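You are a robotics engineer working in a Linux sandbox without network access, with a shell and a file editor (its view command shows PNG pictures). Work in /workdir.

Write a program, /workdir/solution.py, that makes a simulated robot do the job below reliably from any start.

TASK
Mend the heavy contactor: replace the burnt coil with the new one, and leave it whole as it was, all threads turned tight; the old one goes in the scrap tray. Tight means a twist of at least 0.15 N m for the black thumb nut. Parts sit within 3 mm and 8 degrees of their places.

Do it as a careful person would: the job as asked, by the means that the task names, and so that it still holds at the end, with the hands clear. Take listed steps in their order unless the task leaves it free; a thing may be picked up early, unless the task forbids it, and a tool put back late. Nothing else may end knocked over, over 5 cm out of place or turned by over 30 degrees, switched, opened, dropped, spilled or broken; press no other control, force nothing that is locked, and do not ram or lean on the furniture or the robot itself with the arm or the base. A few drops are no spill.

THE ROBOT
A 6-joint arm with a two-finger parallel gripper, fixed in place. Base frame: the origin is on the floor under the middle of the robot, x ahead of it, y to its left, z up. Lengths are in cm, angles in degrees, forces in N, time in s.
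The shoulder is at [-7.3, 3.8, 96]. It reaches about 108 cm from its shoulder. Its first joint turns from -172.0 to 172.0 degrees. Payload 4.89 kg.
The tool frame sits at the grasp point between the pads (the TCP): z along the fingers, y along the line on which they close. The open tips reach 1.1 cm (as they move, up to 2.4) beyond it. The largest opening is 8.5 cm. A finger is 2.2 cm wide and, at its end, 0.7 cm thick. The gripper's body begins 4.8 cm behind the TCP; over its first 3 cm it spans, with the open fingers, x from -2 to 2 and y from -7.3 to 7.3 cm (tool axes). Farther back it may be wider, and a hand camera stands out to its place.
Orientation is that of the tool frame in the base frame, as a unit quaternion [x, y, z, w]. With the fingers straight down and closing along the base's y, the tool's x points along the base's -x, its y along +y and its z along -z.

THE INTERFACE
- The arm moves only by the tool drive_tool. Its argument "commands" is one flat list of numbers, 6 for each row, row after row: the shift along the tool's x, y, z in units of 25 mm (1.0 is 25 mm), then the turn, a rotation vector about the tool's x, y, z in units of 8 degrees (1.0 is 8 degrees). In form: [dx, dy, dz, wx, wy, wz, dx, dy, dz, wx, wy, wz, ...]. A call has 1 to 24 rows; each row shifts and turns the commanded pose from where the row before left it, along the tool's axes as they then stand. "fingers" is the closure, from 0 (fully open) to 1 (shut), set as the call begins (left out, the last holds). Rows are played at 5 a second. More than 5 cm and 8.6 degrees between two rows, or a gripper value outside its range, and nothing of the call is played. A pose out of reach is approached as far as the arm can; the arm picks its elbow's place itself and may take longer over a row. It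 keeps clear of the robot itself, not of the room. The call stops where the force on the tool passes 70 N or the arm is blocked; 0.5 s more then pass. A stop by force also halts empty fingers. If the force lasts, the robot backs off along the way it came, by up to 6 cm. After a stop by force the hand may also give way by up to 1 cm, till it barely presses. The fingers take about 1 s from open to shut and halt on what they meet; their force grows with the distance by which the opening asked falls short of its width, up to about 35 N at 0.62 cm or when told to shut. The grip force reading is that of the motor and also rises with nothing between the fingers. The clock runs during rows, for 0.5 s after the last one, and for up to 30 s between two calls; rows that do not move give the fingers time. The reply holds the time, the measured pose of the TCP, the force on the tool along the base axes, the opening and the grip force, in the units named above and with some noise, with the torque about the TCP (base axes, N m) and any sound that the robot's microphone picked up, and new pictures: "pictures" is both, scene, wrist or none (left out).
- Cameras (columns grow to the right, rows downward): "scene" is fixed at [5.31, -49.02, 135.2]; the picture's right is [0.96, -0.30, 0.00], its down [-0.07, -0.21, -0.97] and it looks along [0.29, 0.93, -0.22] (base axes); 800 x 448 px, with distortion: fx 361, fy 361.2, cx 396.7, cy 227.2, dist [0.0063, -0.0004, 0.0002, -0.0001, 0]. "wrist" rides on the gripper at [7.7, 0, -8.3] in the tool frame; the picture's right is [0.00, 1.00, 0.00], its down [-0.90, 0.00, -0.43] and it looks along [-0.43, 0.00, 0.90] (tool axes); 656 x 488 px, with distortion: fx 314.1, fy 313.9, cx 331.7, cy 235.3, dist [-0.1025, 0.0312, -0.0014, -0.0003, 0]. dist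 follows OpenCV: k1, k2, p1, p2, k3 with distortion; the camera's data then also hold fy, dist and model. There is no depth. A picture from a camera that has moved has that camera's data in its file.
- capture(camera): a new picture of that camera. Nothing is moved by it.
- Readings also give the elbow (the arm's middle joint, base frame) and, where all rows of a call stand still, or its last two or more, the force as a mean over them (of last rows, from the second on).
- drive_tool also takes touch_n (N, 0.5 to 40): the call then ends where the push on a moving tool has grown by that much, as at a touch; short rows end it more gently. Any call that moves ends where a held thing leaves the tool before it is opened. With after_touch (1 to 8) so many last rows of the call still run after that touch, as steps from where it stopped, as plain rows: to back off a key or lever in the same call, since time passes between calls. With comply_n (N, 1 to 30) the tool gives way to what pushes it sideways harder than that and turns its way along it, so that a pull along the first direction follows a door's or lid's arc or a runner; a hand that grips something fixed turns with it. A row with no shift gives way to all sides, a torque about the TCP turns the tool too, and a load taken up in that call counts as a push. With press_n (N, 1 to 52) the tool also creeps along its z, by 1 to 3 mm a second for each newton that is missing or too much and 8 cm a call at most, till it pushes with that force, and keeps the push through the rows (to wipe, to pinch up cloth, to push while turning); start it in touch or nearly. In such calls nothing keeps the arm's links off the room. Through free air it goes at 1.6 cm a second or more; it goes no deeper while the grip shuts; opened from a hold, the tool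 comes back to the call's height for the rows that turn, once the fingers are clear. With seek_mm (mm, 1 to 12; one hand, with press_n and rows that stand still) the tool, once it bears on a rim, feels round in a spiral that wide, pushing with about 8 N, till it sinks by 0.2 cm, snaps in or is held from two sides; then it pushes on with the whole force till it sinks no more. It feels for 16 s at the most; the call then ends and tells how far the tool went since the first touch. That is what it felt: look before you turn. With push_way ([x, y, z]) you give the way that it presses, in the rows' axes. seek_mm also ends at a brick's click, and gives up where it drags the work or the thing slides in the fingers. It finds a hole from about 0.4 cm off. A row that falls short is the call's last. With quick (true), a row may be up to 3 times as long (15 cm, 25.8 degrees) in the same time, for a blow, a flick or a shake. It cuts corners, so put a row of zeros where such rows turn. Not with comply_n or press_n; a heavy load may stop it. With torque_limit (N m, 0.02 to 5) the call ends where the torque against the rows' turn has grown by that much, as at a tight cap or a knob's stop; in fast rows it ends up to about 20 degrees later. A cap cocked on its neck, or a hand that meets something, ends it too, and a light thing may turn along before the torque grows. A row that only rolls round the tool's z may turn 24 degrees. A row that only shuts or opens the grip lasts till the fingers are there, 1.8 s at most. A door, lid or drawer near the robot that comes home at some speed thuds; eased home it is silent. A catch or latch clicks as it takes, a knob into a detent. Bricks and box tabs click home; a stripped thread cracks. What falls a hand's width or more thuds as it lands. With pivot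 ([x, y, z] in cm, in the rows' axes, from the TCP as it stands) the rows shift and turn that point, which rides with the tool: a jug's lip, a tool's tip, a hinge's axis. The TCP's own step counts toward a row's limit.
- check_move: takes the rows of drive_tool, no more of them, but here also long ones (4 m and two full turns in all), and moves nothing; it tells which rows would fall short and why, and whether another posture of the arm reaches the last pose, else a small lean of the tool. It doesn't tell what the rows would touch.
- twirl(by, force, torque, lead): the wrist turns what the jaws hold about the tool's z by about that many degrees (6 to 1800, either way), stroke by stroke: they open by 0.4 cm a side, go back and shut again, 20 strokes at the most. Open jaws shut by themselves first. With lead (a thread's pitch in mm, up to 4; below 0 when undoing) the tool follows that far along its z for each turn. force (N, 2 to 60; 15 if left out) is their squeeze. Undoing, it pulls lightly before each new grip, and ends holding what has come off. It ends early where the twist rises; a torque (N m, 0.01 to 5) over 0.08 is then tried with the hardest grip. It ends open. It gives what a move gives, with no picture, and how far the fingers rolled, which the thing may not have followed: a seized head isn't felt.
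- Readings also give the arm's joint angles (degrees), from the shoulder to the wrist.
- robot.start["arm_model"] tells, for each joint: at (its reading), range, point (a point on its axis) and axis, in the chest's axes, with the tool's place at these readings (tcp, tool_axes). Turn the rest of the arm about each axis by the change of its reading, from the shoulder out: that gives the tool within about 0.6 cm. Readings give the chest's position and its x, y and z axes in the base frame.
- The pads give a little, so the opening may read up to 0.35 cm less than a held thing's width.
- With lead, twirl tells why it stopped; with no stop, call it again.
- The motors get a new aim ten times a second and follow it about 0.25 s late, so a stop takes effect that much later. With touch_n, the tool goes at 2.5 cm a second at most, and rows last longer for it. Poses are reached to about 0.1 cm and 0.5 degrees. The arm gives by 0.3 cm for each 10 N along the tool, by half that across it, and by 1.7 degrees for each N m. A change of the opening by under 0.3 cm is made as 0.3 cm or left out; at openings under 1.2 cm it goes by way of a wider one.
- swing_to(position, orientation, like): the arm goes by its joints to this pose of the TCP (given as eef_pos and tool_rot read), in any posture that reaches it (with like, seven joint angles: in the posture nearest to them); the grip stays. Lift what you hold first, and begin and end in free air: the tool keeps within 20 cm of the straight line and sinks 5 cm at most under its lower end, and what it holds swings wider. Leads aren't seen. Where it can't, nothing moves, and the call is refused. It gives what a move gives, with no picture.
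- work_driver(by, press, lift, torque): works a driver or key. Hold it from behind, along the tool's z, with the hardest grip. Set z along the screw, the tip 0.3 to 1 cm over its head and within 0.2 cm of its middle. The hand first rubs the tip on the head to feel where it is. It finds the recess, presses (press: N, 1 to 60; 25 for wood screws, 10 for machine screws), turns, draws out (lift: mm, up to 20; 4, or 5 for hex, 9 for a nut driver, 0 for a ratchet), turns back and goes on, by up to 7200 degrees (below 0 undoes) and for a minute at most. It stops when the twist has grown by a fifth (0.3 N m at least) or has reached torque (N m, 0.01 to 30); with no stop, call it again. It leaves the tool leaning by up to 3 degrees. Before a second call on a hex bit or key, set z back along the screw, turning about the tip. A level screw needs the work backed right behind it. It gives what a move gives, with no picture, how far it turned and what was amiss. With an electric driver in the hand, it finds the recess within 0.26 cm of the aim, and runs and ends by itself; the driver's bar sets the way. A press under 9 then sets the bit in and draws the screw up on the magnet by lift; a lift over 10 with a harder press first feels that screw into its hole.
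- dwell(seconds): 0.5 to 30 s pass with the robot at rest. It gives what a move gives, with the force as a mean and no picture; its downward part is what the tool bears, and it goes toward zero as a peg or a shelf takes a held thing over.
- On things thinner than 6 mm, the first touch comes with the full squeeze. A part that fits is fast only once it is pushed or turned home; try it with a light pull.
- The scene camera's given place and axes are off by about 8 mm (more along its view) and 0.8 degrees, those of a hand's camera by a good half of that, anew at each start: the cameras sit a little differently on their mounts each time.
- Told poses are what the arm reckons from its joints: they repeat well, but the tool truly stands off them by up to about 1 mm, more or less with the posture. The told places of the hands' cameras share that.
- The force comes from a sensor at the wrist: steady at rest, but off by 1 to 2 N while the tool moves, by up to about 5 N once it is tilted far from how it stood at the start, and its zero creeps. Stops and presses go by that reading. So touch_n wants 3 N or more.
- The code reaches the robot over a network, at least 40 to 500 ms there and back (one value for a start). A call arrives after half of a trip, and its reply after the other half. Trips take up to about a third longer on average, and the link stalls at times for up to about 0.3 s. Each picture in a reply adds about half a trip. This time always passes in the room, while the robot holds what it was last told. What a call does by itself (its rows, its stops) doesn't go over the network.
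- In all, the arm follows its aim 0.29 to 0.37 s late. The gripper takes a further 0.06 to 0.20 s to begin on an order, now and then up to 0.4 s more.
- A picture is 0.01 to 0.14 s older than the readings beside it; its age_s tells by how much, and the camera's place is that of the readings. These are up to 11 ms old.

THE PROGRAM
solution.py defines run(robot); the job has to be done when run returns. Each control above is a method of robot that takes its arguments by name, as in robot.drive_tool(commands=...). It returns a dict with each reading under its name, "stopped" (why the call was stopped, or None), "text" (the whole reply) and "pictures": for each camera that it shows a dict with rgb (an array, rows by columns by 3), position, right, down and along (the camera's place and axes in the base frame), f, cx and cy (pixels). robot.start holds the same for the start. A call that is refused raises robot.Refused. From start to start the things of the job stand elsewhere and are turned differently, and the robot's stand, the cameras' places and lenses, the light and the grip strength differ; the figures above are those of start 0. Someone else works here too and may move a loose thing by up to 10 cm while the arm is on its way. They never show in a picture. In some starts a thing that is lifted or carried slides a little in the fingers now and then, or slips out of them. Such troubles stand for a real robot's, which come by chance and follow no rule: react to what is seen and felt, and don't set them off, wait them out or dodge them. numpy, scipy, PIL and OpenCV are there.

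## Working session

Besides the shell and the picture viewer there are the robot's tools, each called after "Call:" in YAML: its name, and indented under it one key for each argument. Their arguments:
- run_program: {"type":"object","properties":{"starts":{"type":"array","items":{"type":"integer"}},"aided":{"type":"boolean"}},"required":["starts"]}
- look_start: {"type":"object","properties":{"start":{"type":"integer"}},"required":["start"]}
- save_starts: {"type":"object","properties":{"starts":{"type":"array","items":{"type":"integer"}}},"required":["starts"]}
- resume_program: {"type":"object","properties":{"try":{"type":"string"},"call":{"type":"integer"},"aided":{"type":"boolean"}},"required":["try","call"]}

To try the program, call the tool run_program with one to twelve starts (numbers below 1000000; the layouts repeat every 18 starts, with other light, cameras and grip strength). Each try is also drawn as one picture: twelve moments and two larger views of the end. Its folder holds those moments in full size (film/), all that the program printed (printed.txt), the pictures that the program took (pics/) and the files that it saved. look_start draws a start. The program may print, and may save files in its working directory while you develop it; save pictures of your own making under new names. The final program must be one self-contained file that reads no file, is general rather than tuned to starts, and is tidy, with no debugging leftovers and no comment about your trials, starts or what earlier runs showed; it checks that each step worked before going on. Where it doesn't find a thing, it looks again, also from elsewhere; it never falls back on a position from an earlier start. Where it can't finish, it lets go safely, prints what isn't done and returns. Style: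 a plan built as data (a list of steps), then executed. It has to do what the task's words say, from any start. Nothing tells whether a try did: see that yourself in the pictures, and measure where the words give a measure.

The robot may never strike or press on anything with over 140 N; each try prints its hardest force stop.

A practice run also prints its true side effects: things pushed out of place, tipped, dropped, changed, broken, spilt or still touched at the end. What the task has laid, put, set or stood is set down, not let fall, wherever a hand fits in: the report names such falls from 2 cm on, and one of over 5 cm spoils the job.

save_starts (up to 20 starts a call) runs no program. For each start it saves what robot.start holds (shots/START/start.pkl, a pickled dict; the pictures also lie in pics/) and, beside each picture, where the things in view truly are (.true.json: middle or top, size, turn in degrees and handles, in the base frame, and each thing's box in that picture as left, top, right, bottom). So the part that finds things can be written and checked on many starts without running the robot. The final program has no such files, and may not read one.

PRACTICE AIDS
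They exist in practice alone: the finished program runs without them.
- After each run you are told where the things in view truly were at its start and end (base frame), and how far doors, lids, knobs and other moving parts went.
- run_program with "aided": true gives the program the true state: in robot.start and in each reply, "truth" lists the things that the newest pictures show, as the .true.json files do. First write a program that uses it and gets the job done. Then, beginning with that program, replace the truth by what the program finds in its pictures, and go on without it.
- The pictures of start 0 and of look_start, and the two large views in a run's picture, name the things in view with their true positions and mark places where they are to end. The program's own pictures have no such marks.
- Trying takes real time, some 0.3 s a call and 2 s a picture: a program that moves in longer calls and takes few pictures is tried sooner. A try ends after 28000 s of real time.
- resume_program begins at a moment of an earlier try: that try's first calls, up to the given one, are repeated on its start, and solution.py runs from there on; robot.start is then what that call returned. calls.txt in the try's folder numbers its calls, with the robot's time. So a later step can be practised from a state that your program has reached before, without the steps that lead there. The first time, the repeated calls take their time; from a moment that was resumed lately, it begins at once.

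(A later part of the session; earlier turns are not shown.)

```bash
cd /workdir; cat > tools.py <<'EOF'
import numpy as np, cv2, pickle, json
from scipy.spatial.transform import Rotation as Rot
def camR(pic): return np.array([pic['right'],pic['down'],pic['along']],float).T
def proj(pic,P,R=None,p=None):
    R=camR(pic) if R is None else R; p=np.array(pic['position']) if p is None else p
    q=(np.asarray(P,float)-p)@R
    z=np.maximum(q[...,2],1e-3); x=q[...,0]/z;y=q[...,1]/z
    k1,k2,p1,p2,k3=pic['dist']; r2=np.minimum(x*x+y*y,4)
    f=1+r2*(k1+r2*(k2+r2*k3))
    xd=x*f+2*p1*x*y+p2*(r2+2*x*x); yd=y*f+p1*(r2+2*y*y)+2*p2*x*y
    return np.stack([pic['f']*xd+pic['cx'],pic['fy']*yd+pic['cy']],-1)
def ortho(pic,C,yaw,z,ur,vr,res,R=None,p=None):
    u=np.array([np.cos(np.radians(yaw)),np.sin(np.radians(yaw)),0]); v=np.array([-u[1],u[0],0])
    U,V=np.meshgrid(np.arange(ur[0],ur[1],res),np.arange(vr[1],vr[0],-res))
    P=np.array([C[0],C[1],z])+U[...,None]*u+V[...,None]*v
    px=proj(pic,P,R,p).astype(np.float32)
    return cv2.remap(pic['rgb'],px[...,0],px[...,1],cv2.INTER_CUBIC)
def start(i):
    s=pickle.load(open(f'/workdir/shots/{i}/start.pkl','rb'))
    t=json.load(open(f'/workdir/shots/{i}/pics/000_scene.true.json'))['things']
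    return s,t
EOF
python3 -c "
from tools import *
ims=[]
for i in range(18):
    s,t=start(i)
    w=s['pictures']['wrist']; R=Rot.from_quat(s['tool_rot']).as_matrix()
    h=[x for x in t if x['name']=='terminal head'][0]
    C=np.array(h['centre']);yaw=h['yaw']; Rz=Rot.from_euler('z',yaw,degrees=True).as_matrix()
    loc=lambda x:((np.array(x.get('centre',x.get('top')))-C)@Rz)[:2].round(1)
    print(i,(R.T@(w['position']-np.array(s['eef_pos']))).round(2),(R.T@camR(w))[:,2].round(4),w['cx'],w['cy'],w['dist'],[(x['name'][:5],loc(x),(x['yaw']-yaw)%180) for x in t if x['name'] in('new coil',) or 'top' in x], 'robot',((np.array([6,0,0])-C)@Rz)[:2].round(0))
    if i in (7,8,9,15,2,13):
        im=ortho(s['pictures']['scene'],C,yaw,74,(-50,50),(-25,45),0.15)
        for a in range(-40,50,10):
            for b in range(-20,45,10): cv2.circle(im,(int((a+50)/0.15),int((45-b)/0.15)),2,(0,0,255),-1)
        ims.append(im[:,:,::-1])
cv2.imwrite('v.png',np.vstack([np.hstack(ims[:3]),np.hstack(ims[3:])]))
"
```

```text
0 [ 7.75 -0.09 -8.34] [-4.308e-01  7.000e-04  9.025e-01] 331.7 235.3 [-0.1025  0.0312 -0.0014 -0.0003  0.    ] [('new c', array([ -3.7, -13.8]), 177.0), ('scrap', array([18. , -6.5]), 0.0)] robot [ -7. -80.]
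1 [ 7.57  0.05 -8.37] [-4.292e-01 -2.000e-04  9.032e-01] 331.7 235.3 [-0.1025  0.0312 -0.0014 -0.0003  0.    ] [('scrap', array([18. , -6.5]), 0.0)] robot [ 15. -80.]
2 [ 7.8   0.07 -8.37] [-0.4307  0.0014  0.9025] 331.7 235.3 [-0.1025  0.0312 -0.0014 -0.0003  0.    ] [('new c', array([10.9,  8.9]), 100.0), ('scrap', array([18. , -6.5]), 0.0)] robot [ 19. -68.]
3 [ 7.82 -0.03 -8.37] [-4.310e-01 -3.000e-04  9.024e-01] 331.7 235.3 [-0.1025  0.0312 -0.0014 -0.0003  0.    ] [('new c', array([ 8.9, 10.5]), 69.0), ('scrap', array([18. , -6.4]), 0.0)] robot [-27. -70.]
4 [ 7.71 -0.11 -8.35] [-4.297e-01 -8.000e-04  9.030e-01] 331.7 235.3 [-0.1025  0.0312 -0.0014 -0.0003  0.    ] [('new c', array([10.1, 11.8]), 167.0), ('scrap', array([18. , -6.5]), 0.0)] robot [-12. -75.]
5 [ 7.69  0.09 -8.35] [-4.294e-01  4.000e-04  9.031e-01] 331.7 235.3 [-0.1025  0.0312 -0.0014 -0.0003  0.    ] [('new c', array([13.6,  5.9]), 116.0), ('scrap', array([18. , -6.5]), 0.0)] robot [-12. -75.]
6 [ 7.62 -0.07 -8.38] [-4.308e-01 -2.000e-04  9.025e-01] 331.7 235.3 [-0.1025  0.0312 -0.0014 -0.0003  0.    ] [('new c', array([1.7, 9.6]), 118.0), ('scrap', array([18. , -6.6]), 0.0)] robot [ 18. -75.]
7 [ 7.59  0.04 -8.37] [-4.320e-01 -6.000e-04  9.019e-01] 331.7 235.3 [-0.1025  0.0312 -0.0014 -0.0003  0.    ] [('new c', array([9. , 9.9]), 142.0), ('scrap', array([18. , -6.5]), 0.0)] robot [-11. -58.]
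8 [ 7.73  0.06 -8.34] [-4.289e-01 -6.000e-04  9.034e-01] 331.7 235.3 [-0.1025  0.0312 -0.0014 -0.0003  0.    ] [('new c', array([14.4, 10.7]), 41.0), ('scrap', array([20.1, -2.3]), 89.0)] robot [-15. -70.]
9 [ 7.76  0.07 -8.35] [-0.4291  0.      0.9033] 331.7 235.3 [-0.1025  0.0312 -0.0014 -0.0003  0.    ] [('new c', array([ 3.1, 11.2]), 27.0), ('scrap', array([18. , -6.5]), 0.0)] robot [-16. -63.]
10 [ 7.6  -0.04 -8.31] [-4.311e-01  4.000e-04  9.023e-01] 331.7 235.3 [-0.1025  0.0312 -0.0014 -0.0003  0.    ] [('new c', array([-14.1,   9.9]), 24.0), ('scrap', array([19.7,  2.3]), 89.0)] robot [ -0. -75.]
11 [ 7.6  -0.04 -8.41] [-4.302e-01  2.000e-04  9.027e-01] 331.7 235.3 [-0.1025  0.0312 -0.0014 -0.0003  0.    ] [('new c', array([ -3.1, -10. ]), 124.0), ('scrap', array([12.8, 10. ]), 26.0)] robot [-15. -64.]
12 [ 7.7   0.08 -8.37] [-4.306e-01  1.000e-04  9.026e-01] 331.7 235.3 [-0.1025  0.0312 -0.0014 -0.0003  0.    ] [('new c', array([26.2, 10.4]), 150.0), ('scrap', array([18. , -6.5]), 0.0)] robot [ 13. -60.]
13 [ 7.62 -0.06 -8.37] [-0.4305 -0.0017  0.9026] 331.7 235.3 [-0.1025  0.0312 -0.0014 -0.0003  0.    ] [('new c', array([ 9.6, 12.6]), 77.0), ('scrap', array([16. , -2.4]), 45.0)] robot [ 28. -65.]
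14 [ 7.61  0.09 -8.39] [-4.313e-01  3.000e-04  9.022e-01] 331.7 235.3 [-0.1025  0.0312 -0.0014 -0.0003  0.    ] [('new c', array([20.3,  1.9]), 49.0)] robot [ -2. -75.]
15 [ 7.73 -0.03 -8.32] [-4.311e-01  6.000e-04  9.023e-01] 331.7 235.3 [-0.1025  0.0312 -0.0014 -0.0003  0.    ] [('new c', array([17.4,  5.4]), 132.0), ('scrap', array([18. , -6.5]), 0.0)] robot [-31. -58.]
16 [ 7.78  0.03 -8.33] [-0.4305  0.0019  0.9027] 331.7 235.3 [-0.1025  0.0312 -0.0014 -0.0003  0.    ] [('new c', array([ 5.3, 10.3]), 135.0), ('scrap', array([18. , -6.5]), 0.0)] robot [-37. -50.]
17 [ 7.71 -0.1  -8.34] [-4.301e-01 -7.000e-04  9.028e-01] 331.7 235.3 [-0.1025  0.0312 -0.0014 -0.0003  0.    ] [('new c', array([19.8, 11.2]), 141.0), ('scrap', array([18. , -6.5]), 0.0)] robot [ 14. -63.]
```

View /workdir/v.png

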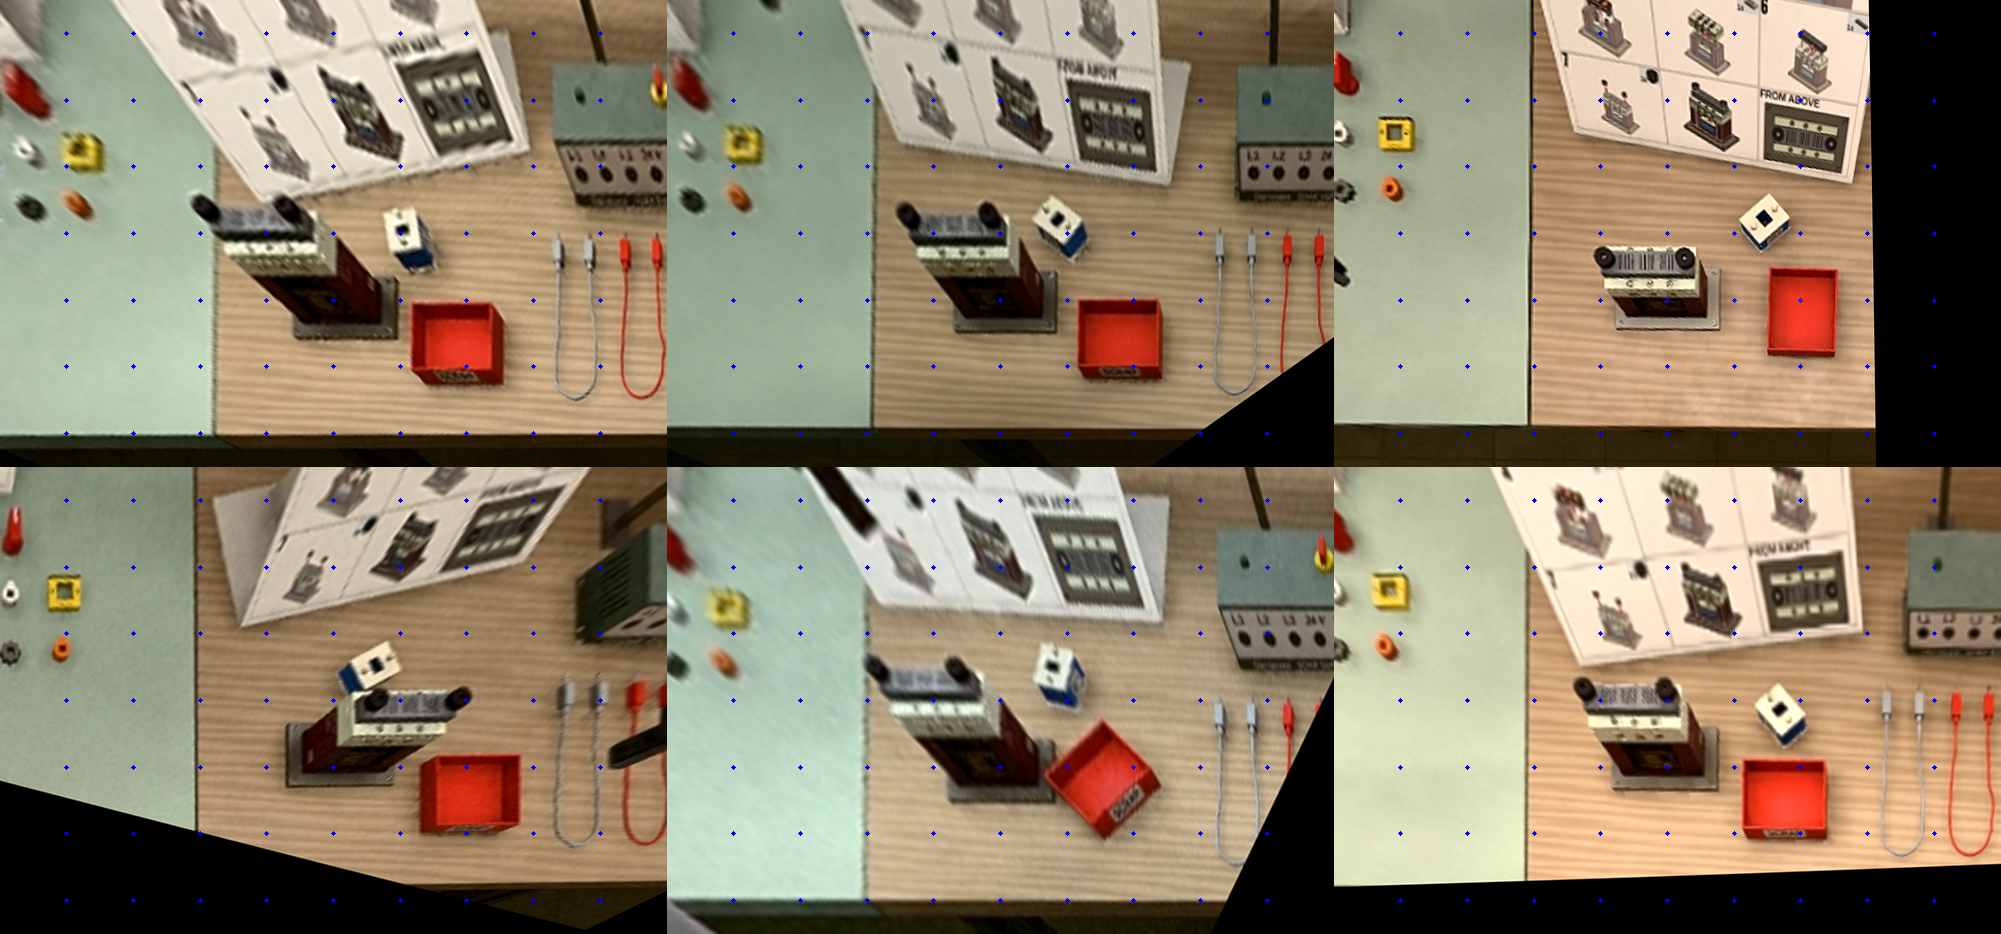

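```bash
cd /workdir; cat > lib1.py <<'EOF'
import numpy as np, cv2, pickle, json
from scipy.spatial.transform import Rotation as Rot
def tip(w): return 2.43-(5.7-np.sqrt(5.7**2-(w/2-0.55)**2))
def Rdown(yaw,pitch=0):
    c,s=np.cos(np.radians(yaw)),np.sin(np.radians(yaw))
    return np.array([[-c,-s,0],[-s,c,0],[0,0,-1.]])@Rot.from_euler('y',-pitch,degrees=True).as_matrix()
def closure(w): return float(np.clip(1-w/8.5,0,1))
class Arm:
    def __init__(s,robot):
        s.r=robot; s.take(robot.start); s.sync()
    def take(s,rep):
        s.rep=rep; s.p=np.array(rep['eef_pos'],float); s.R=Rot.from_quat(rep['tool_rot']).as_matrix(); s.w=rep['gripper_width']; return rep
    def sync(s): s.cp,s.cR=s.p.copy(),s.R.copy()
    def yaw(s):
        j=s.rep['joint angles']; y=np.degrees(np.arctan2(-s.cR[0,1],s.cR[1,1])); r=j[0]-j[-1]
        return r+(y-r+180)%360-180
    def go(s,p,yaw=None,pitch=0,step=4.0,rest=0,tag=None,**kw):
        p=np.array(p,float); y0=s.yaw(); yaw=y0 if yaw is None else yaw
        R=Rdown(yaw,pitch); t0=Rot.from_matrix(Rdown(y0).T@s.cR).as_rotvec(); t1=np.array([0,-np.radians(pitch),0])
        n=max(1,int(np.ceil(max(np.linalg.norm(p-s.cp)/step,np.hypot(yaw-y0,np.degrees(np.linalg.norm(t1-t0)))/8))))
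        poses=[(s.cp+(p-s.cp)*i/n,Rdown(y0+(yaw-y0)*i/n)@Rot.from_rotvec(t0+(t1-t0)*i/n).as_matrix()) for i in range(n+1)]
        poses+=[poses[-1]]*rest
        rows=[list(a[1].T@(b[0]-a[0])/2.5)+list(np.degrees(Rot.from_matrix(a[1].T@b[1]).as_rotvec())/8) for a,b in zip(poses,poses[1:])]
        for i in range(0,len(rows),24):
            rep=s.take(s.r.drive_tool(commands=[float(x) for r in rows[i:i+24] for x in r],**kw))
            if rep['stopped']: break
        if rep['stopped'] or 'press_n' in kw or 'comply_n' in kw:
            d=p-s.cp; L=np.linalg.norm(d)
            if rep['stopped'] and 'row\'s line' in rep['stopped'] and L>0: s.cp=s.cp+d*((s.p-s.cp)@d)/L**2
            else: s.sync()
        else:
            s.cp,s.cR=p,R
            if np.linalg.norm(rep['wrist_force'])<3:
                s.cp=s.cp+0.2*(s.p-s.cp); s.cR=s.cR@Rot.from_rotvec(0.3*Rot.from_matrix(s.cR.T@s.R).as_rotvec()).as_matrix()
        if tag or rep['stopped']: s.brief(tag or '')
        return rep
    def grip(s,f,tag=None):
        s.take(s.r.drive_tool(commands=[0.]*6,fingers=f))
        if tag: s.brief(tag)
    def brief(s,tag=''):
        r=s.rep
        print(tag,'t',r['time'],'p',r['eef_pos'],'F',r['wrist_force'],'T',r['torque'],'w',r['gripper_width'],'g',r['grip_force'],(r['stopped'] or '')[:150],[ (k,r[k]) for k in r if k not in ('time','eef_pos','wrist_force','torque','gripper_width','grip_force','stopped','text','pictures','truth','tool_rot','joint angles','elbow','chest position','chest axes','arm_model','mean force') and 'allow' not in k])
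    def snap(s,name,show=None):
        rep=s.r.capture(camera='wrist')
        pic=rep['pictures']['wrist']
        pickle.dump(dict(pic=pic,p=s.p,R=s.R,w=s.w,truth=rep.get('truth')),open(name+'.pkl','wb'))
        cv2.imwrite(name+'.png',pic['rgb'][:,:,::-1])
        if show: print('   truth',[(t['name'],t['centre'],t['yaw'],t['tilt']) for t in rep['truth'] if show in t['name']])
        return rep
EOF
cat lib1.py > solution.py; cat >> solution.py <<'EOF'

def run(robot):
    a=Arm(robot)
    C=np.array([67.18,9.19,0.]); yaw=-45
    u=np.array([np.cos(np.radians(yaw)),np.sin(np.radians(yaw)),0]); v=np.array([-u[1],u[0],0])
    W=lambda x,y,z: C+u*x+v*y+np.array([0,0,z])
    # name, u, bottom z, width, tip above bottom, park
    parts=[('nutA','nut',-5.1,84.8,2.4,0.25,(-15,-13)),('nutB','nut',5.1,84.8,2.4,0.25,(-15,-7)),('cover','cover',0,83.4,3.0,0.2,(-13,9)),('head','head',0,81.0,5.6,0.5,(-3,-13)),('carrier','carrier',0,79.4,4.0,1.0,(-14,1)),
      ('sprA','spring',-2,78.6,1.5,0.6,(6,-14)),('sprB','spring',2,78.6,1.5,0.6,(6,-9)),('coil','burnt',0,75.8,4.6,0.8,(18,-6.5))]
    def views(name):
        a.go(W(-1,0,94),yaw,rest=1); a.snap(name+'_a')
        a.go(W(0,5,92),yaw+90,-20,rest=1); a.snap(name+'_b')
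        a.go(W(0,-3,90),yaw+90,30,rest=1); a.snap(name+'_c')
        a.go(W(0,0,95),yaw)
    a.go(W(0,0,95),yaw)
    for name,tn,pu,zb,w,h,park in parts:
        if name not in('nutA','nutB'): views('pre_'+name)
        z=zb+h+tip(w)
        a.go(W(pu,0,92),yaw,fingers=closure(w+1.6),rest=1)
        a.go(W(pu,0,z),yaw,step=1,touch_n=5,tag='down '+name)
        if tn=='nut':
            for k in range(4):
                a.take(robot.twirl(by=-1800,force=20,lead=-1.0)); a.brief('twirl'); a.sync()
                if a.rep['grip_force']>3: break
        else: a.grip(1.0,'grip')
        a.snap('grip_'+name,tn)
        p=a.cp.copy(); a.go(p+[0,0,1.5],step=0.3,tag='lift1'); p[2]=87+h+tip(w); a.go(p,step=0.8,rest=2,tag='lift2'); a.snap('held_'+name,tn)
        a.go(W(*park,p[2]),yaw,step=3)
        z0=74+h+tip(w)+(0.4 if name=='coil' else 0)
        a.go(W(*park,z0+0.8),yaw,step=3,rest=1); a.snap('low_'+name,tn)
        a.go(W(*park,z0-0.8),yaw,step=0.15,touch_n=3,tag='set')
        a.grip(closure(w+1.6)); a.go(W(*park,83),yaw,rest=1); a.snap('park_'+name,tn)
        a.go(W(*park,92),yaw,rest=1); a.snap('parkhi_'+name)
    views('empty')
EOF
```

```text
(no output)
```

Call:
run_program:
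  starts: [16]
  aided: true

```text
start 16: the program ran to its end; ended at 602 s after 183 calls; force stops 0; side effects: none; picture: runs/005_start16/film.png
truly, at the start (base frame, cm): new coil middle [78.2, 12.7, 75.7], turned 90.0 degrees; terminal head middle [67.2, 9.2, 82.2], turned -45.0 degrees; arc cover middle [67.2, 9.2, 84.1], turned -45.0 degrees; black thumb nut middle [63.6, 12.8, 85.5], turned -45.0 degrees; black thumb nut middle [70.8, 5.6, 85.5], turned -45.0 degrees; burnt coil middle [67.2, 9.2, 77.5], turned -45.0 degrees; scrap tray top [75.3, -8.1, 74.4], turned 135.0 degrees; contactor leaflet middle [90.8, 26.7, 87.3], turned -39.0 degrees; scrap tray middle [75.3, -8.1, 75.3], turned -45.0 degrees
truly, at the end (base frame, cm): new coil middle [78.2, 12.7, 75.7], turned 90.0 degrees; return spring middle [61.5, -4.9, 75.1], turned -45.0 degrees; return spring middle [65.1, -1.3, 75.1], turned -45.0 degrees; magnet carrier middle [58.1, 19.8, 75.4], turned -45.0 degrees; terminal head middle [55.9, 2.1, 75.2], turned -45.0 degrees; arc cover middle [64.4, 24.7, 74.7], turned -45.0 degrees; black thumb nut middle [47.4, 10.6, 74.7], turned 133.0 degrees; black thumb nut middle [51.6, 14.8, 74.7], turned 133.0 degrees; burnt coil middle [75.3, -8.1, 76.1], turned -45.0 degrees; scrap tray top [75.3, -8.1, 74.4], turned 135.0 degrees; scrap tray middle [75.3, -8.1, 75.3], turned -45.0 degrees; contactor leaflet middle [90.8, 26.7, 87.3], turned -39.0 degrees; grey plug middle [96.1, -8.1, 74.6], turned -45.0 degrees; grey lead middle [88.7, -18.9, 74.3]; grey plug middle [99.5, -11.5, 74.6], turned -45.0 degrees
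 as far along as the tool got [('stopped in row 8', "the force on the tool changed by as much as was asked; the commanded pose now lies on the row's line, as far along as the tool got")]
   truth [('return spring', [61.5, -4.9, 75.1], -45.0, 0), ('return spring', [68.6, 7.8, 79.7], -45.0, 0)]
down sprB t 539.4 p [68.68, 7.81, 81.64] F [0.4, -0.3, 0.6] T [0.04, 0.05, 0.01] w 3.07 g 0.1  []
grip t 540.8 p [68.68, 7.82, 81.64] F [0.4, 0.0, 0.7] T [0.01, 0.04, 0.0] w 1.47 g 43.9  []
   truth [('return spring', [61.5, -4.9, 75.1], -45.0, 0), ('return spring', [68.7, 7.9, 79.7], -45.0, 0)]
lift1 t 542.6 p [68.64, 7.81, 83.14] F [0.4, 0.1, 0.2] T [-0.02, 0.06, -0.02] w 1.47 g 43.9  []
lift2 t 545.5 p [68.6, 7.85, 90.04] F [0.5, 0.0, -0.2] T [-0.01, 0.07, -0.01] w 1.47 g 43.5  []
   truth [('return spring', [61.5, -4.9, 75.1], -45.0, 0), ('return spring', [68.6, 7.9, 88.1], -45.0, 0)]
   truth [('return spring', [61.5, -4.9, 75.1], -45.0, 0), ('return spring', [65.1, -1.3, 75.9], -45.0, 0)]
set t 551.2 p [65.1, -1.36, 77.07] F [0.5, 0.1, 1.0] T [-0.01, 0.05, 0.0] w 1.47 g 43.6 stopped in row 8: the force on the tool changed by as much as was asked; the commanded pose now lies on the row's line, as far along as the tool got [('stopped in row 8', "the force on the tool changed by as much as was asked; the commanded pose now lies on the row's line, as far along as the tool got")]
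   truth [('return spring', [61.5, -4.9, 75.1], -45.0, 0), ('return spring', [65.1, -1.3, 75.1], -45.0, 0)]
down coil t 573.1 p [67.2, 9.19, 78.71] F [0.5, 0.0, 1.1] T [-0.01, 0.06, 0.01] w 6.14 g 0.0  []
grip t 575.2 p [67.2, 9.2, 78.71] F [0.2, 0.6, 1.1] T [-0.06, 0.04, 0.01] w 4.61 g 43.3  []
   truth [('burnt coil', [67.2, 9.2, 77.6], -45.0, 0)]
lift1 t 577.0 p [67.18, 9.22, 80.2] F [0.3, 0.1, -2.2] T [-0.03, 0.05, -0.02] w 4.61 g 43.2  []
lift2 t 580.6 p [67.13, 9.22, 89.95] F [0.3, 0.2, -2.0] T [-0.02, 0.05, -0.02] w 4.61 g 42.8  []
   truth [('burnt coil', [67.1, 9.2, 88.8], -45.0, 0)]
   truth [('burnt coil', [75.3, -8.1, 76.9], -45.0, 0)]
set t 586.9 p [75.32, -8.08, 77.3] F [0.1, -0.2, -1.6] T [0.03, 0.01, 0.01] w 4.61 g 43.2 stopped in row 9: the force on the tool changed by as much as was asked; the commanded pose now lies on the row's line, as far along as the tool got [('stopped in row 9', "the force on the tool changed by as much as was asked; the commanded pose now lies on the row's line, as far along as the tool got")]
   truth [('burnt coil', [75.3, -8.1, 76.1], -45.0, 0)]
```

```bash
cd /workdir/runs/005_start16; grep -v truth printed.txt | sed 's/stopped in row.*//' | cut -c1-200 | head -42; python3 -c "
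import cv2,numpy as np
rows=[]
for n in ('head','carrier','sprA','coil'):
    rows.append(np.hstack([cv2.imread(f'pre_{n}_{k}.png')[40:400,130:530] for k in 'abc']))
rows.append(np.hstack([cv2.imread(f'empty_{k}.png')[40:400,130:530] for k in 'abc']))
cv2.imwrite('/workdir/v.png',np.vstack(rows))
"
```

```text
down nutA t 6.2 p [63.6, 12.76, 87.44] F [0.2, 0.0, 0.0] T [-0.02, 0.05, 0.01] w 4.03 g 0.0  []
twirl t 73.9 p [63.62, 12.74, 87.81] F [0.0, -0.2, -0.4] T [0.01, 0.01, -0.01] w 3.55 g 0.0  [('fingers rolled', -920.0), ('strokes', 6)]
twirl t 149.4 p [63.63, 12.76, 88.13] F [-0.2, -0.4, 0.0] T [0.07, -0.03, 0.0] w 3.55 g 0.0  [('fingers rolled', -900.0), ('strokes', 6)]
twirl t 181.1 p [63.62, 12.75, 88.77] F [-0.1, 0.2, -0.5] T [-0.04, -0.01, -0.01] w 2.4 g 43.3 it has come off its thread and is still held [('fingers rolled', -360.0), ('strokes', 3)]
lift1 t 182.9 p [63.62, 12.76, 90.23] F [-0.2, 0.0, -0.7] T [0.0, -0.04, -0.01] w 2.4 g 43.9  []
lift2 t 184.1 p [63.61, 12.73, 89.64] F [0.1, 0.4, -0.1] T [-0.06, 0.01, 0.0] w 2.4 g 44.5  []
set t 194.4 p [47.37, 10.58, 76.87] F [-0.2, -0.1, 0.9] T [0.02, -0.01, 0.01] w 2.4 g 44.0 
down nutB t 203.2 p [70.81, 5.6, 87.38] F [0.1, -0.4, 0.3] T [0.04, 0.0, 0.0] w 3.97 g 0.1  []
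twirl t 270.2 p [70.83, 5.51, 87.69] F [0.3, -0.2, 0.2] T [0.02, 0.04, 0.0] w 3.55 g 0.0  [('fingers rolled', -910.0), ('strokes', 6)]
twirl t 333.1 p [70.8, 5.56, 87.97] F [0.0, -0.3, -0.1] T [0.04, 0.0, 0.01] w 3.55 g 0.0  [('fingers rolled', -720.0), ('strokes', 5)]
twirl t 378.4 p [70.79, 5.51, 88.63] F [0.3, 0.1, -0.5] T [-0.03, 0.03, -0.01] w 2.4 g 44.0 it has come off its thread and is still held [('fingers rolled', -540.0), ('strokes', 4)]
lift1 t 380.2 p [70.81, 5.53, 90.11] F [0.1, 0.1, -0.2] T [-0.01, 0.01, -0.01] w 2.4 g 43.7  []
lift2 t 381.4 p [70.8, 5.51, 89.67] F [0.3, 0.0, 0.3] T [0.0, 0.05, 0.01] w 2.4 g 44.0  []
set t 391.0 p [51.58, 14.86, 76.72] F [0.4, 0.1, 0.9] T [0.0, 0.04, 0.02] w 2.4 g 43.5 
down cover t 410.3 p [67.2, 9.18, 85.97] F [0.6, -0.2, 0.5] T [0.02, 0.08, 0.01] w 4.54 g 0.1  []
grip t 411.7 p [67.19, 9.18, 85.99] F [0.5, -0.2, 0.5] T [0.01, 0.04, 0.01] w 3.01 g 44.0  []
lift1 t 413.5 p [67.18, 9.18, 87.47] F [0.2, -0.1, -0.9] T [0.0, 0.02, -0.01] w 3.01 g 42.9  []
lift2 t 415.2 p [67.18, 9.17, 89.52] F [0.2, 0.0, -0.9] T [0.0, 0.03, -0.01] w 3.01 g 43.9  []
set t 421.3 p [64.39, 24.72, 76.6] F [0.1, -0.1, 0.4] T [-0.01, 0.04, 0.01] w 3.01 g 43.6 
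down head t 441.3 p [67.21, 9.19, 83.44] F [0.4, 0.2, 0.1] T [-0.03, 0.04, 0.01] w 7.2 g 0.0  []
grip t 443.2 p [67.21, 9.18, 83.45] F [0.5, 0.2, 0.3] T [-0.05, -0.06, 0.01] w 5.6 g 42.9  []
lift1 t 445.0 p [67.19, 9.17, 84.95] F [0.4, 0.2, -2.3] T [-0.03, 0.04, -0.02] w 5.6 g 43.2  []
lift2 t 447.3 p [67.19, 9.2, 89.46] F [0.5, 0.1, -2.4] T [-0.02, 0.06, 0.01] w 5.6 g 43.3  []
set t 453.1 p [55.91, 2.1, 76.5] F [0.5, -0.2, -1.3] T [0.03, 0.07, 0.01] w 5.6 g 43.2 
down carrier t 473.4 p [67.22, 9.18, 82.59] F [0.8, 0.3, 0.7] T [-0.04, 0.11, -0.01] w 5.63 g 0.0  []
grip t 475.5 p [67.22, 9.18, 82.6] F [0.7, 0.2, 0.7] T [-0.04, 0.1, 0.0] w 4.0 g 41.9  []
lift1 t 477.3 p [67.23, 9.19, 84.1] F [0.1, -0.1, -2.2] T [0.0, 0.0, -0.01] w 4.0 g 42.0  []
lift2 t 480.0 p [67.2, 9.18, 90.21] F [0.5, 0.0, -2.1] T [0.0, 0.07, -0.01] w 4.0 g 42.9  []
set t 485.9 p [58.05, 19.78, 77.23] F [0.1, -0.1, -1.7] T [0.01, 0.01, 0.01] w 4.0 g 42.5 
down sprA t 506.6 p [65.8, 10.63, 81.65] F [0.5, 0.0, 0.4] T [-0.01, 0.06, 0.01] w 3.14 g 0.1  []
grip t 507.9 p [65.8, 10.63, 81.65] F [0.2, -0.1, 0.2] T [0.01, 0.04, 0.01] w 1.47 g 43.6  []
lift1 t 509.7 p [65.75, 10.61, 83.19] F [0.0, -0.4, -0.6] T [0.07, 0.01, -0.02] w 1.47 g 44.0  []
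lift2 t 512.6 p [65.79, 10.63, 89.95] F [-0.1, -0.2, -0.3] T [0.03, -0.02, -0.02] w 1.47 g 43.0  []
set t 518.6 p [61.5, -4.91, 77.05] F [0.3, -0.1, 0.6] T [0.03, 0.05, 0.0] w 1.47 g 44.1 
down sprB t 539.4 p [68.68, 7.81, 81.64] F [0.4, -0.3, 0.6] T [0.04, 0.05, 0.01] w 3.07 g 0.1  []
grip t 540.8 p [68.68, 7.82, 81.64] F [0.4, 0.0, 0.7] T [0.01, 0.04, 0.0] w 1.47 g 43.9  []
lift1 t 542.6 p [68.64, 7.81, 83.14] F [0.4, 0.1, 0.2] T [-0.02, 0.06, -0.02] w 1.47 g 43.9  []
lift2 t 545.5 p [68.6, 7.85, 90.04] F [0.5, 0.0, -0.2] T [-0.01, 0.07, -0.01] w 1.47 g 43.5  []
set t 551.2 p [65.1, -1.36, 77.07] F [0.5, 0.1, 1.0] T [-0.01, 0.05, 0.0] w 1.47 g 43.6 
down coil t 573.1 p [67.2, 9.19, 78.71] F [0.5, 0.0, 1.1] T [-0.01, 0.06, 0.01] w 6.14 g 0.0  []
grip t 575.2 p [67.2, 9.2, 78.71] F [0.2, 0.6, 1.1] T [-0.06, 0.04, 0.01] w 4.61 g 43.3  []
lift1 t 577.0 p [67.18, 9.22, 80.2] F [0.3, 0.1, -2.2] T [-0.03, 0.05, -0.02] w 4.61 g 43.2  []
```

View /workdir/v.png

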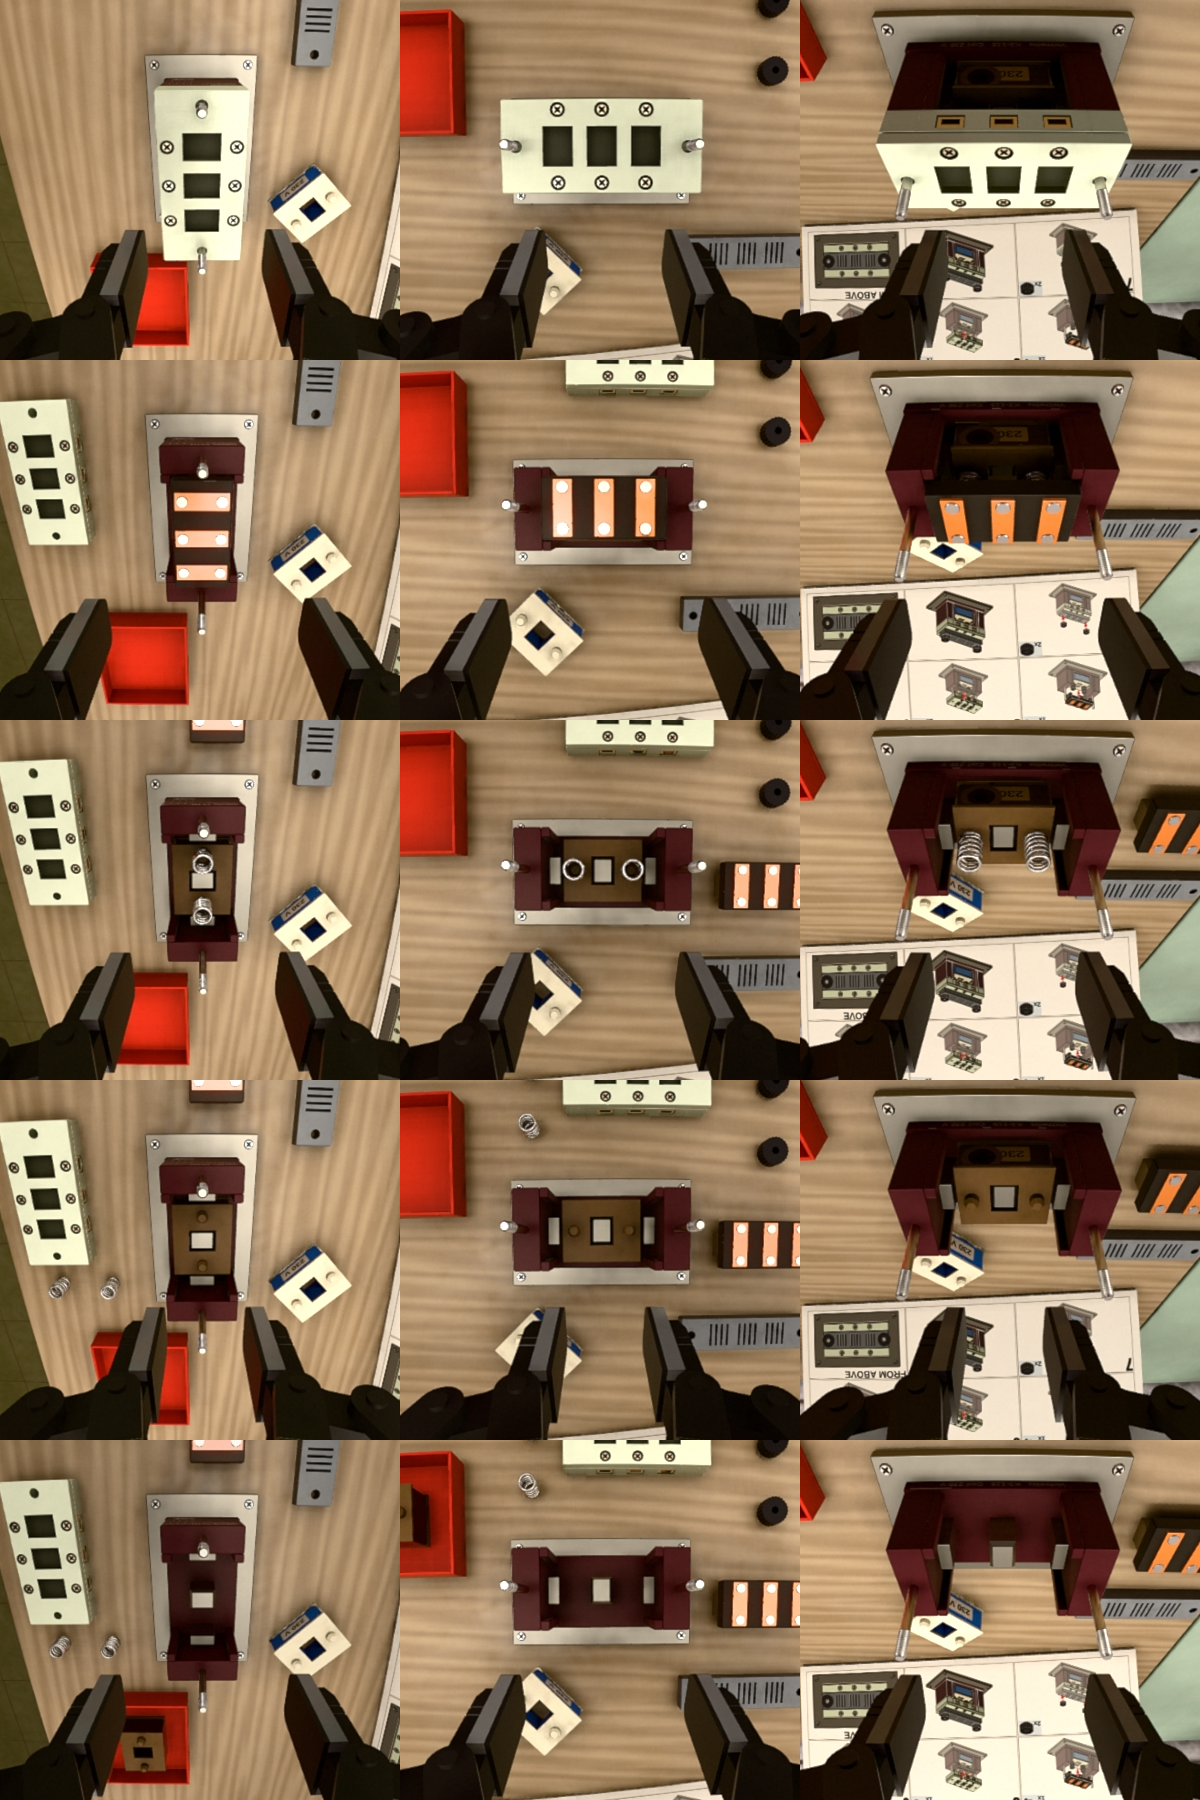

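```bash
cd /workdir; tail -3 runs/005_start16/calls.txt; cat lib1.py > solution.py; cat >> solution.py <<'EOF'

def run(robot):
    a=Arm(robot)
    C=np.array([67.18,9.19,0.]); yaw=-45
    u=np.array([np.cos(np.radians(yaw)),np.sin(np.radians(yaw)),0]); v=np.array([-u[1],u[0],0])
    W=lambda x,y,z: C+u*x+v*y+np.array([0,0,z])
    parts=[('nutA','nut',-5.1,84.8,2.4,0.25,(-15,-13)),('nutB','nut',5.1,84.8,2.4,0.25,(-15,-7)),('cover','cover',0,83.4,3.0,0.2,(-13,9)),('head','head',0,81.0,5.6,0.5,(-3,-13)),('carrier','carrier',0,79.4,4.0,1.0,(-14,1)),
      ('sprA','spring',-2,78.6,1.5,0.6,(6,-14)),('sprB','spring',2,78.6,1.5,0.6,(6,-9)),('coil','new',0,75.8,4.6,0.8,((np.array([78.2,12.7,0])-C)@u,(np.array([78.2,12.7,0])-C)@v))]
    for name,tn,pu,zb,w,h,park in parts[::-1]:
        gy=-90 if name=='coil' else yaw
        z0=74+h+tip(w)
        a.go(W(*park,92),gy,fingers=closure(w+1.6))
        a.go(W(*park,82),gy,rest=1); a.snap('see_'+name,tn)
        a.go(W(*park,z0),gy,step=1,touch_n=5,tag='down '+name); a.grip(1.0,'grip')
        a.go(W(*park,87+h+tip(w)),gy,step=2)
        a.go(W(pu,0,87+h+tip(w)),yaw,step=2,rest=1); a.snap('over_'+name,tn)
        z=zb+h+tip(w)
        a.go(W(pu,0,z-0.5),yaw,step=0.3,touch_n=4,tag='insert'); print('   short by',a.p[2]-z); a.snap('in_'+name,tn)
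        if tn=='nut':
            for k in range(5):
                a.take(robot.twirl(by=1800,force=20,lead=1.0,torque=0.25)); a.brief('twirl'); a.sync(); a.snap(f'tw{k}_'+name,tn)
                if a.rep['stopped']: print(a.rep['text']); break
        a.grip(closure(w+1.2)); a.go(W(pu,0,92),rest=1); a.go(W(-1,0,94),yaw,rest=1); a.snap('post_'+name,tn)
EOF
```

```text
181 598.9 s drive_tool
182 599.0 s capture
183 602.1 s drive_tool
```

Call:
resume_program:
  try: "005_start16"
  call: 183
  aided: true

```text
start 16: the program ran to its end; ended at 1098 s after 128 calls; force stops 0; side effects: none; picture: runs/006_start16/film.png
truly, at the start (base frame, cm): new coil middle [78.2, 12.7, 75.7], turned 90.0 degrees; terminal head middle [67.2, 9.2, 82.2], turned -45.0 degrees; arc cover middle [67.2, 9.2, 84.1], turned -45.0 degrees; black thumb nut middle [63.6, 12.8, 85.5], turned -45.0 degrees; black thumb nut middle [70.8, 5.6, 85.5], turned -45.0 degrees; burnt coil middle [67.2, 9.2, 77.5], turned -45.0 degrees; scrap tray top [75.3, -8.1, 74.4], turned 135.0 degrees; contactor leaflet middle [90.8, 26.7, 87.3], turned -39.0 degrees; scrap tray middle [75.3, -8.1, 75.3], turned -45.0 degrees
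truly, at the end (base frame, cm): new coil middle [67.1, 9.2, 77.5], turned 135.0 degrees; terminal head middle [67.3, 9.2, 82.2], turned -45.0 degrees; arc cover middle [67.1, 9.2, 84.1], turned -45.0 degrees; black thumb nut middle [63.6, 12.8, 85.5], turned 141.0 degrees; black thumb nut middle [70.8, 5.6, 85.5], turned 140.0 degrees; burnt coil middle [75.3, -8.1, 76.1], turned -45.0 degrees; scrap tray top [75.3, -8.1, 74.4], turned 135.0 degrees; scrap tray middle [75.3, -8.1, 75.3], turned -45.0 degrees; contactor leaflet middle [90.8, 26.7, 87.3], turned -39.0 degrees; grey plug middle [96.1, -8.1, 74.6], turned -45.0 degrees; grey lead middle [88.7, -18.9, 74.3]; grey plug middle [99.5, -11.5, 74.6], turned -45.0 degrees
rist rose to the torque asked for
   truth [('black thumb nut', [47.4, 10.6, 74.7], 133.0, 0), ('black thumb nut', [70.8, 5.6, 85.5], 140.0, 0)]
   truth [('black thumb nut', [47.4, 10.6, 74.7], 133.0, 0), ('black thumb nut', [70.8, 5.6, 85.5], 140.0, 0)]
down nutA t 923.2 p [47.43, 10.62, 76.59] F [0.3, -0.4, 1.5] T [0.04, 0.04, 0.0] w 4.03 g 0.0  []
grip t 924.6 p [47.43, 10.61, 76.59] F [0.5, -0.4, 1.7] T [0.03, 0.06, 0.0] w 2.4 g 43.1  []
   truth [('black thumb nut', [63.5, 12.8, 87.8], 133.0, 0), ('black thumb nut', [70.8, 5.6, 85.5], 140.0, 0)]
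insert t 931.6 p [63.57, 12.78, 87.98] F [0.1, -0.2, 1.6] T [0.07, 0.07, -0.02] w 2.4 g 43.6 stopped in row 8: the force on the tool changed by as much as was asked; the commanded pose now lies on the row's line, as far along as the tool got [('stopped in row 8', "the force on the tool changed by as much as was asked; the commanded pose now lies on the row's line, as far along as the tool got")]
   short by 0.5371826799728154
   truth [('black thumb nut', [63.6, 12.8, 86.1], 133.0, 0), ('black thumb nut', [70.8, 5.6, 85.5], 140.0, 0)]
twirl t 996.3 p [63.51, 12.74, 87.76] F [0.6, -0.5, 1.0] T [0.07, 0.08, -0.01] w 3.55 g 0.1  [('fingers rolled', 1010.0), ('strokes', 7)]
   truth [('black thumb nut', [63.6, 12.8, 85.8], -158.0, 0), ('black thumb nut', [70.8, 5.6, 85.5], 140.0, 0)]
twirl t 1058.4 p [63.55, 12.74, 87.58] F [0.5, -0.3, 1.4] T [0.03, 0.06, -0.02] w 3.55 g 0.0  [('fingers rolled', 900.0), ('strokes', 6)]
   truth [('black thumb nut', [63.6, 12.8, 85.6], 21.0, 0), ('black thumb nut', [70.8, 5.6, 85.5], 140.0, 0)]
twirl t 1093.5 p [63.52, 12.77, 87.65] F [0.5, -0.6, 1.1] T [0.07, 0.06, -0.01] w 3.65 g 0.1 the twist at the wrist rose to the torque asked for [('fingers rolled', 235.0), ('strokes', 4)]
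   truth [('black thumb nut', [63.6, 12.8, 85.5], 141.0, 0), ('black thumb nut', [70.8, 5.6, 85.5], 140.0, 0)]
time: 1093.5
eef_pos: [63.52, 12.77, 87.65]
tool_rot: [-0.057, 0.998, -0.004, -0.002]
wrist_force: [0.5, -0.6, 1.1]
mean force: [0.45, -0.61, 1.14]
torque: [0.07, 0.06, -0.01]
gripper_width: 3.65
grip_force: 0.1
joint angles: [-0.4, 22.3, 0.0, 104.5, 126.5, 90.4, -6.9]
elbow: [22.09, 0.61, 135.29]
chest position: [-0.0, -0.0, 96.0]
chest axes: [[1.0, 0.0, 0.0], [0.0, 1.0, 0.0], [0.0, 0.0, 1.0]]
fingers rolled: 235.0
strokes: 4
stopped: the twist at the wrist rose to the torque asked for
   truth [('black thumb nut', [63.6, 12.8, 85.5], 141.0, 0), ('black thumb nut', [70.8, 5.6, 85.5], 140.0, 0)]
```

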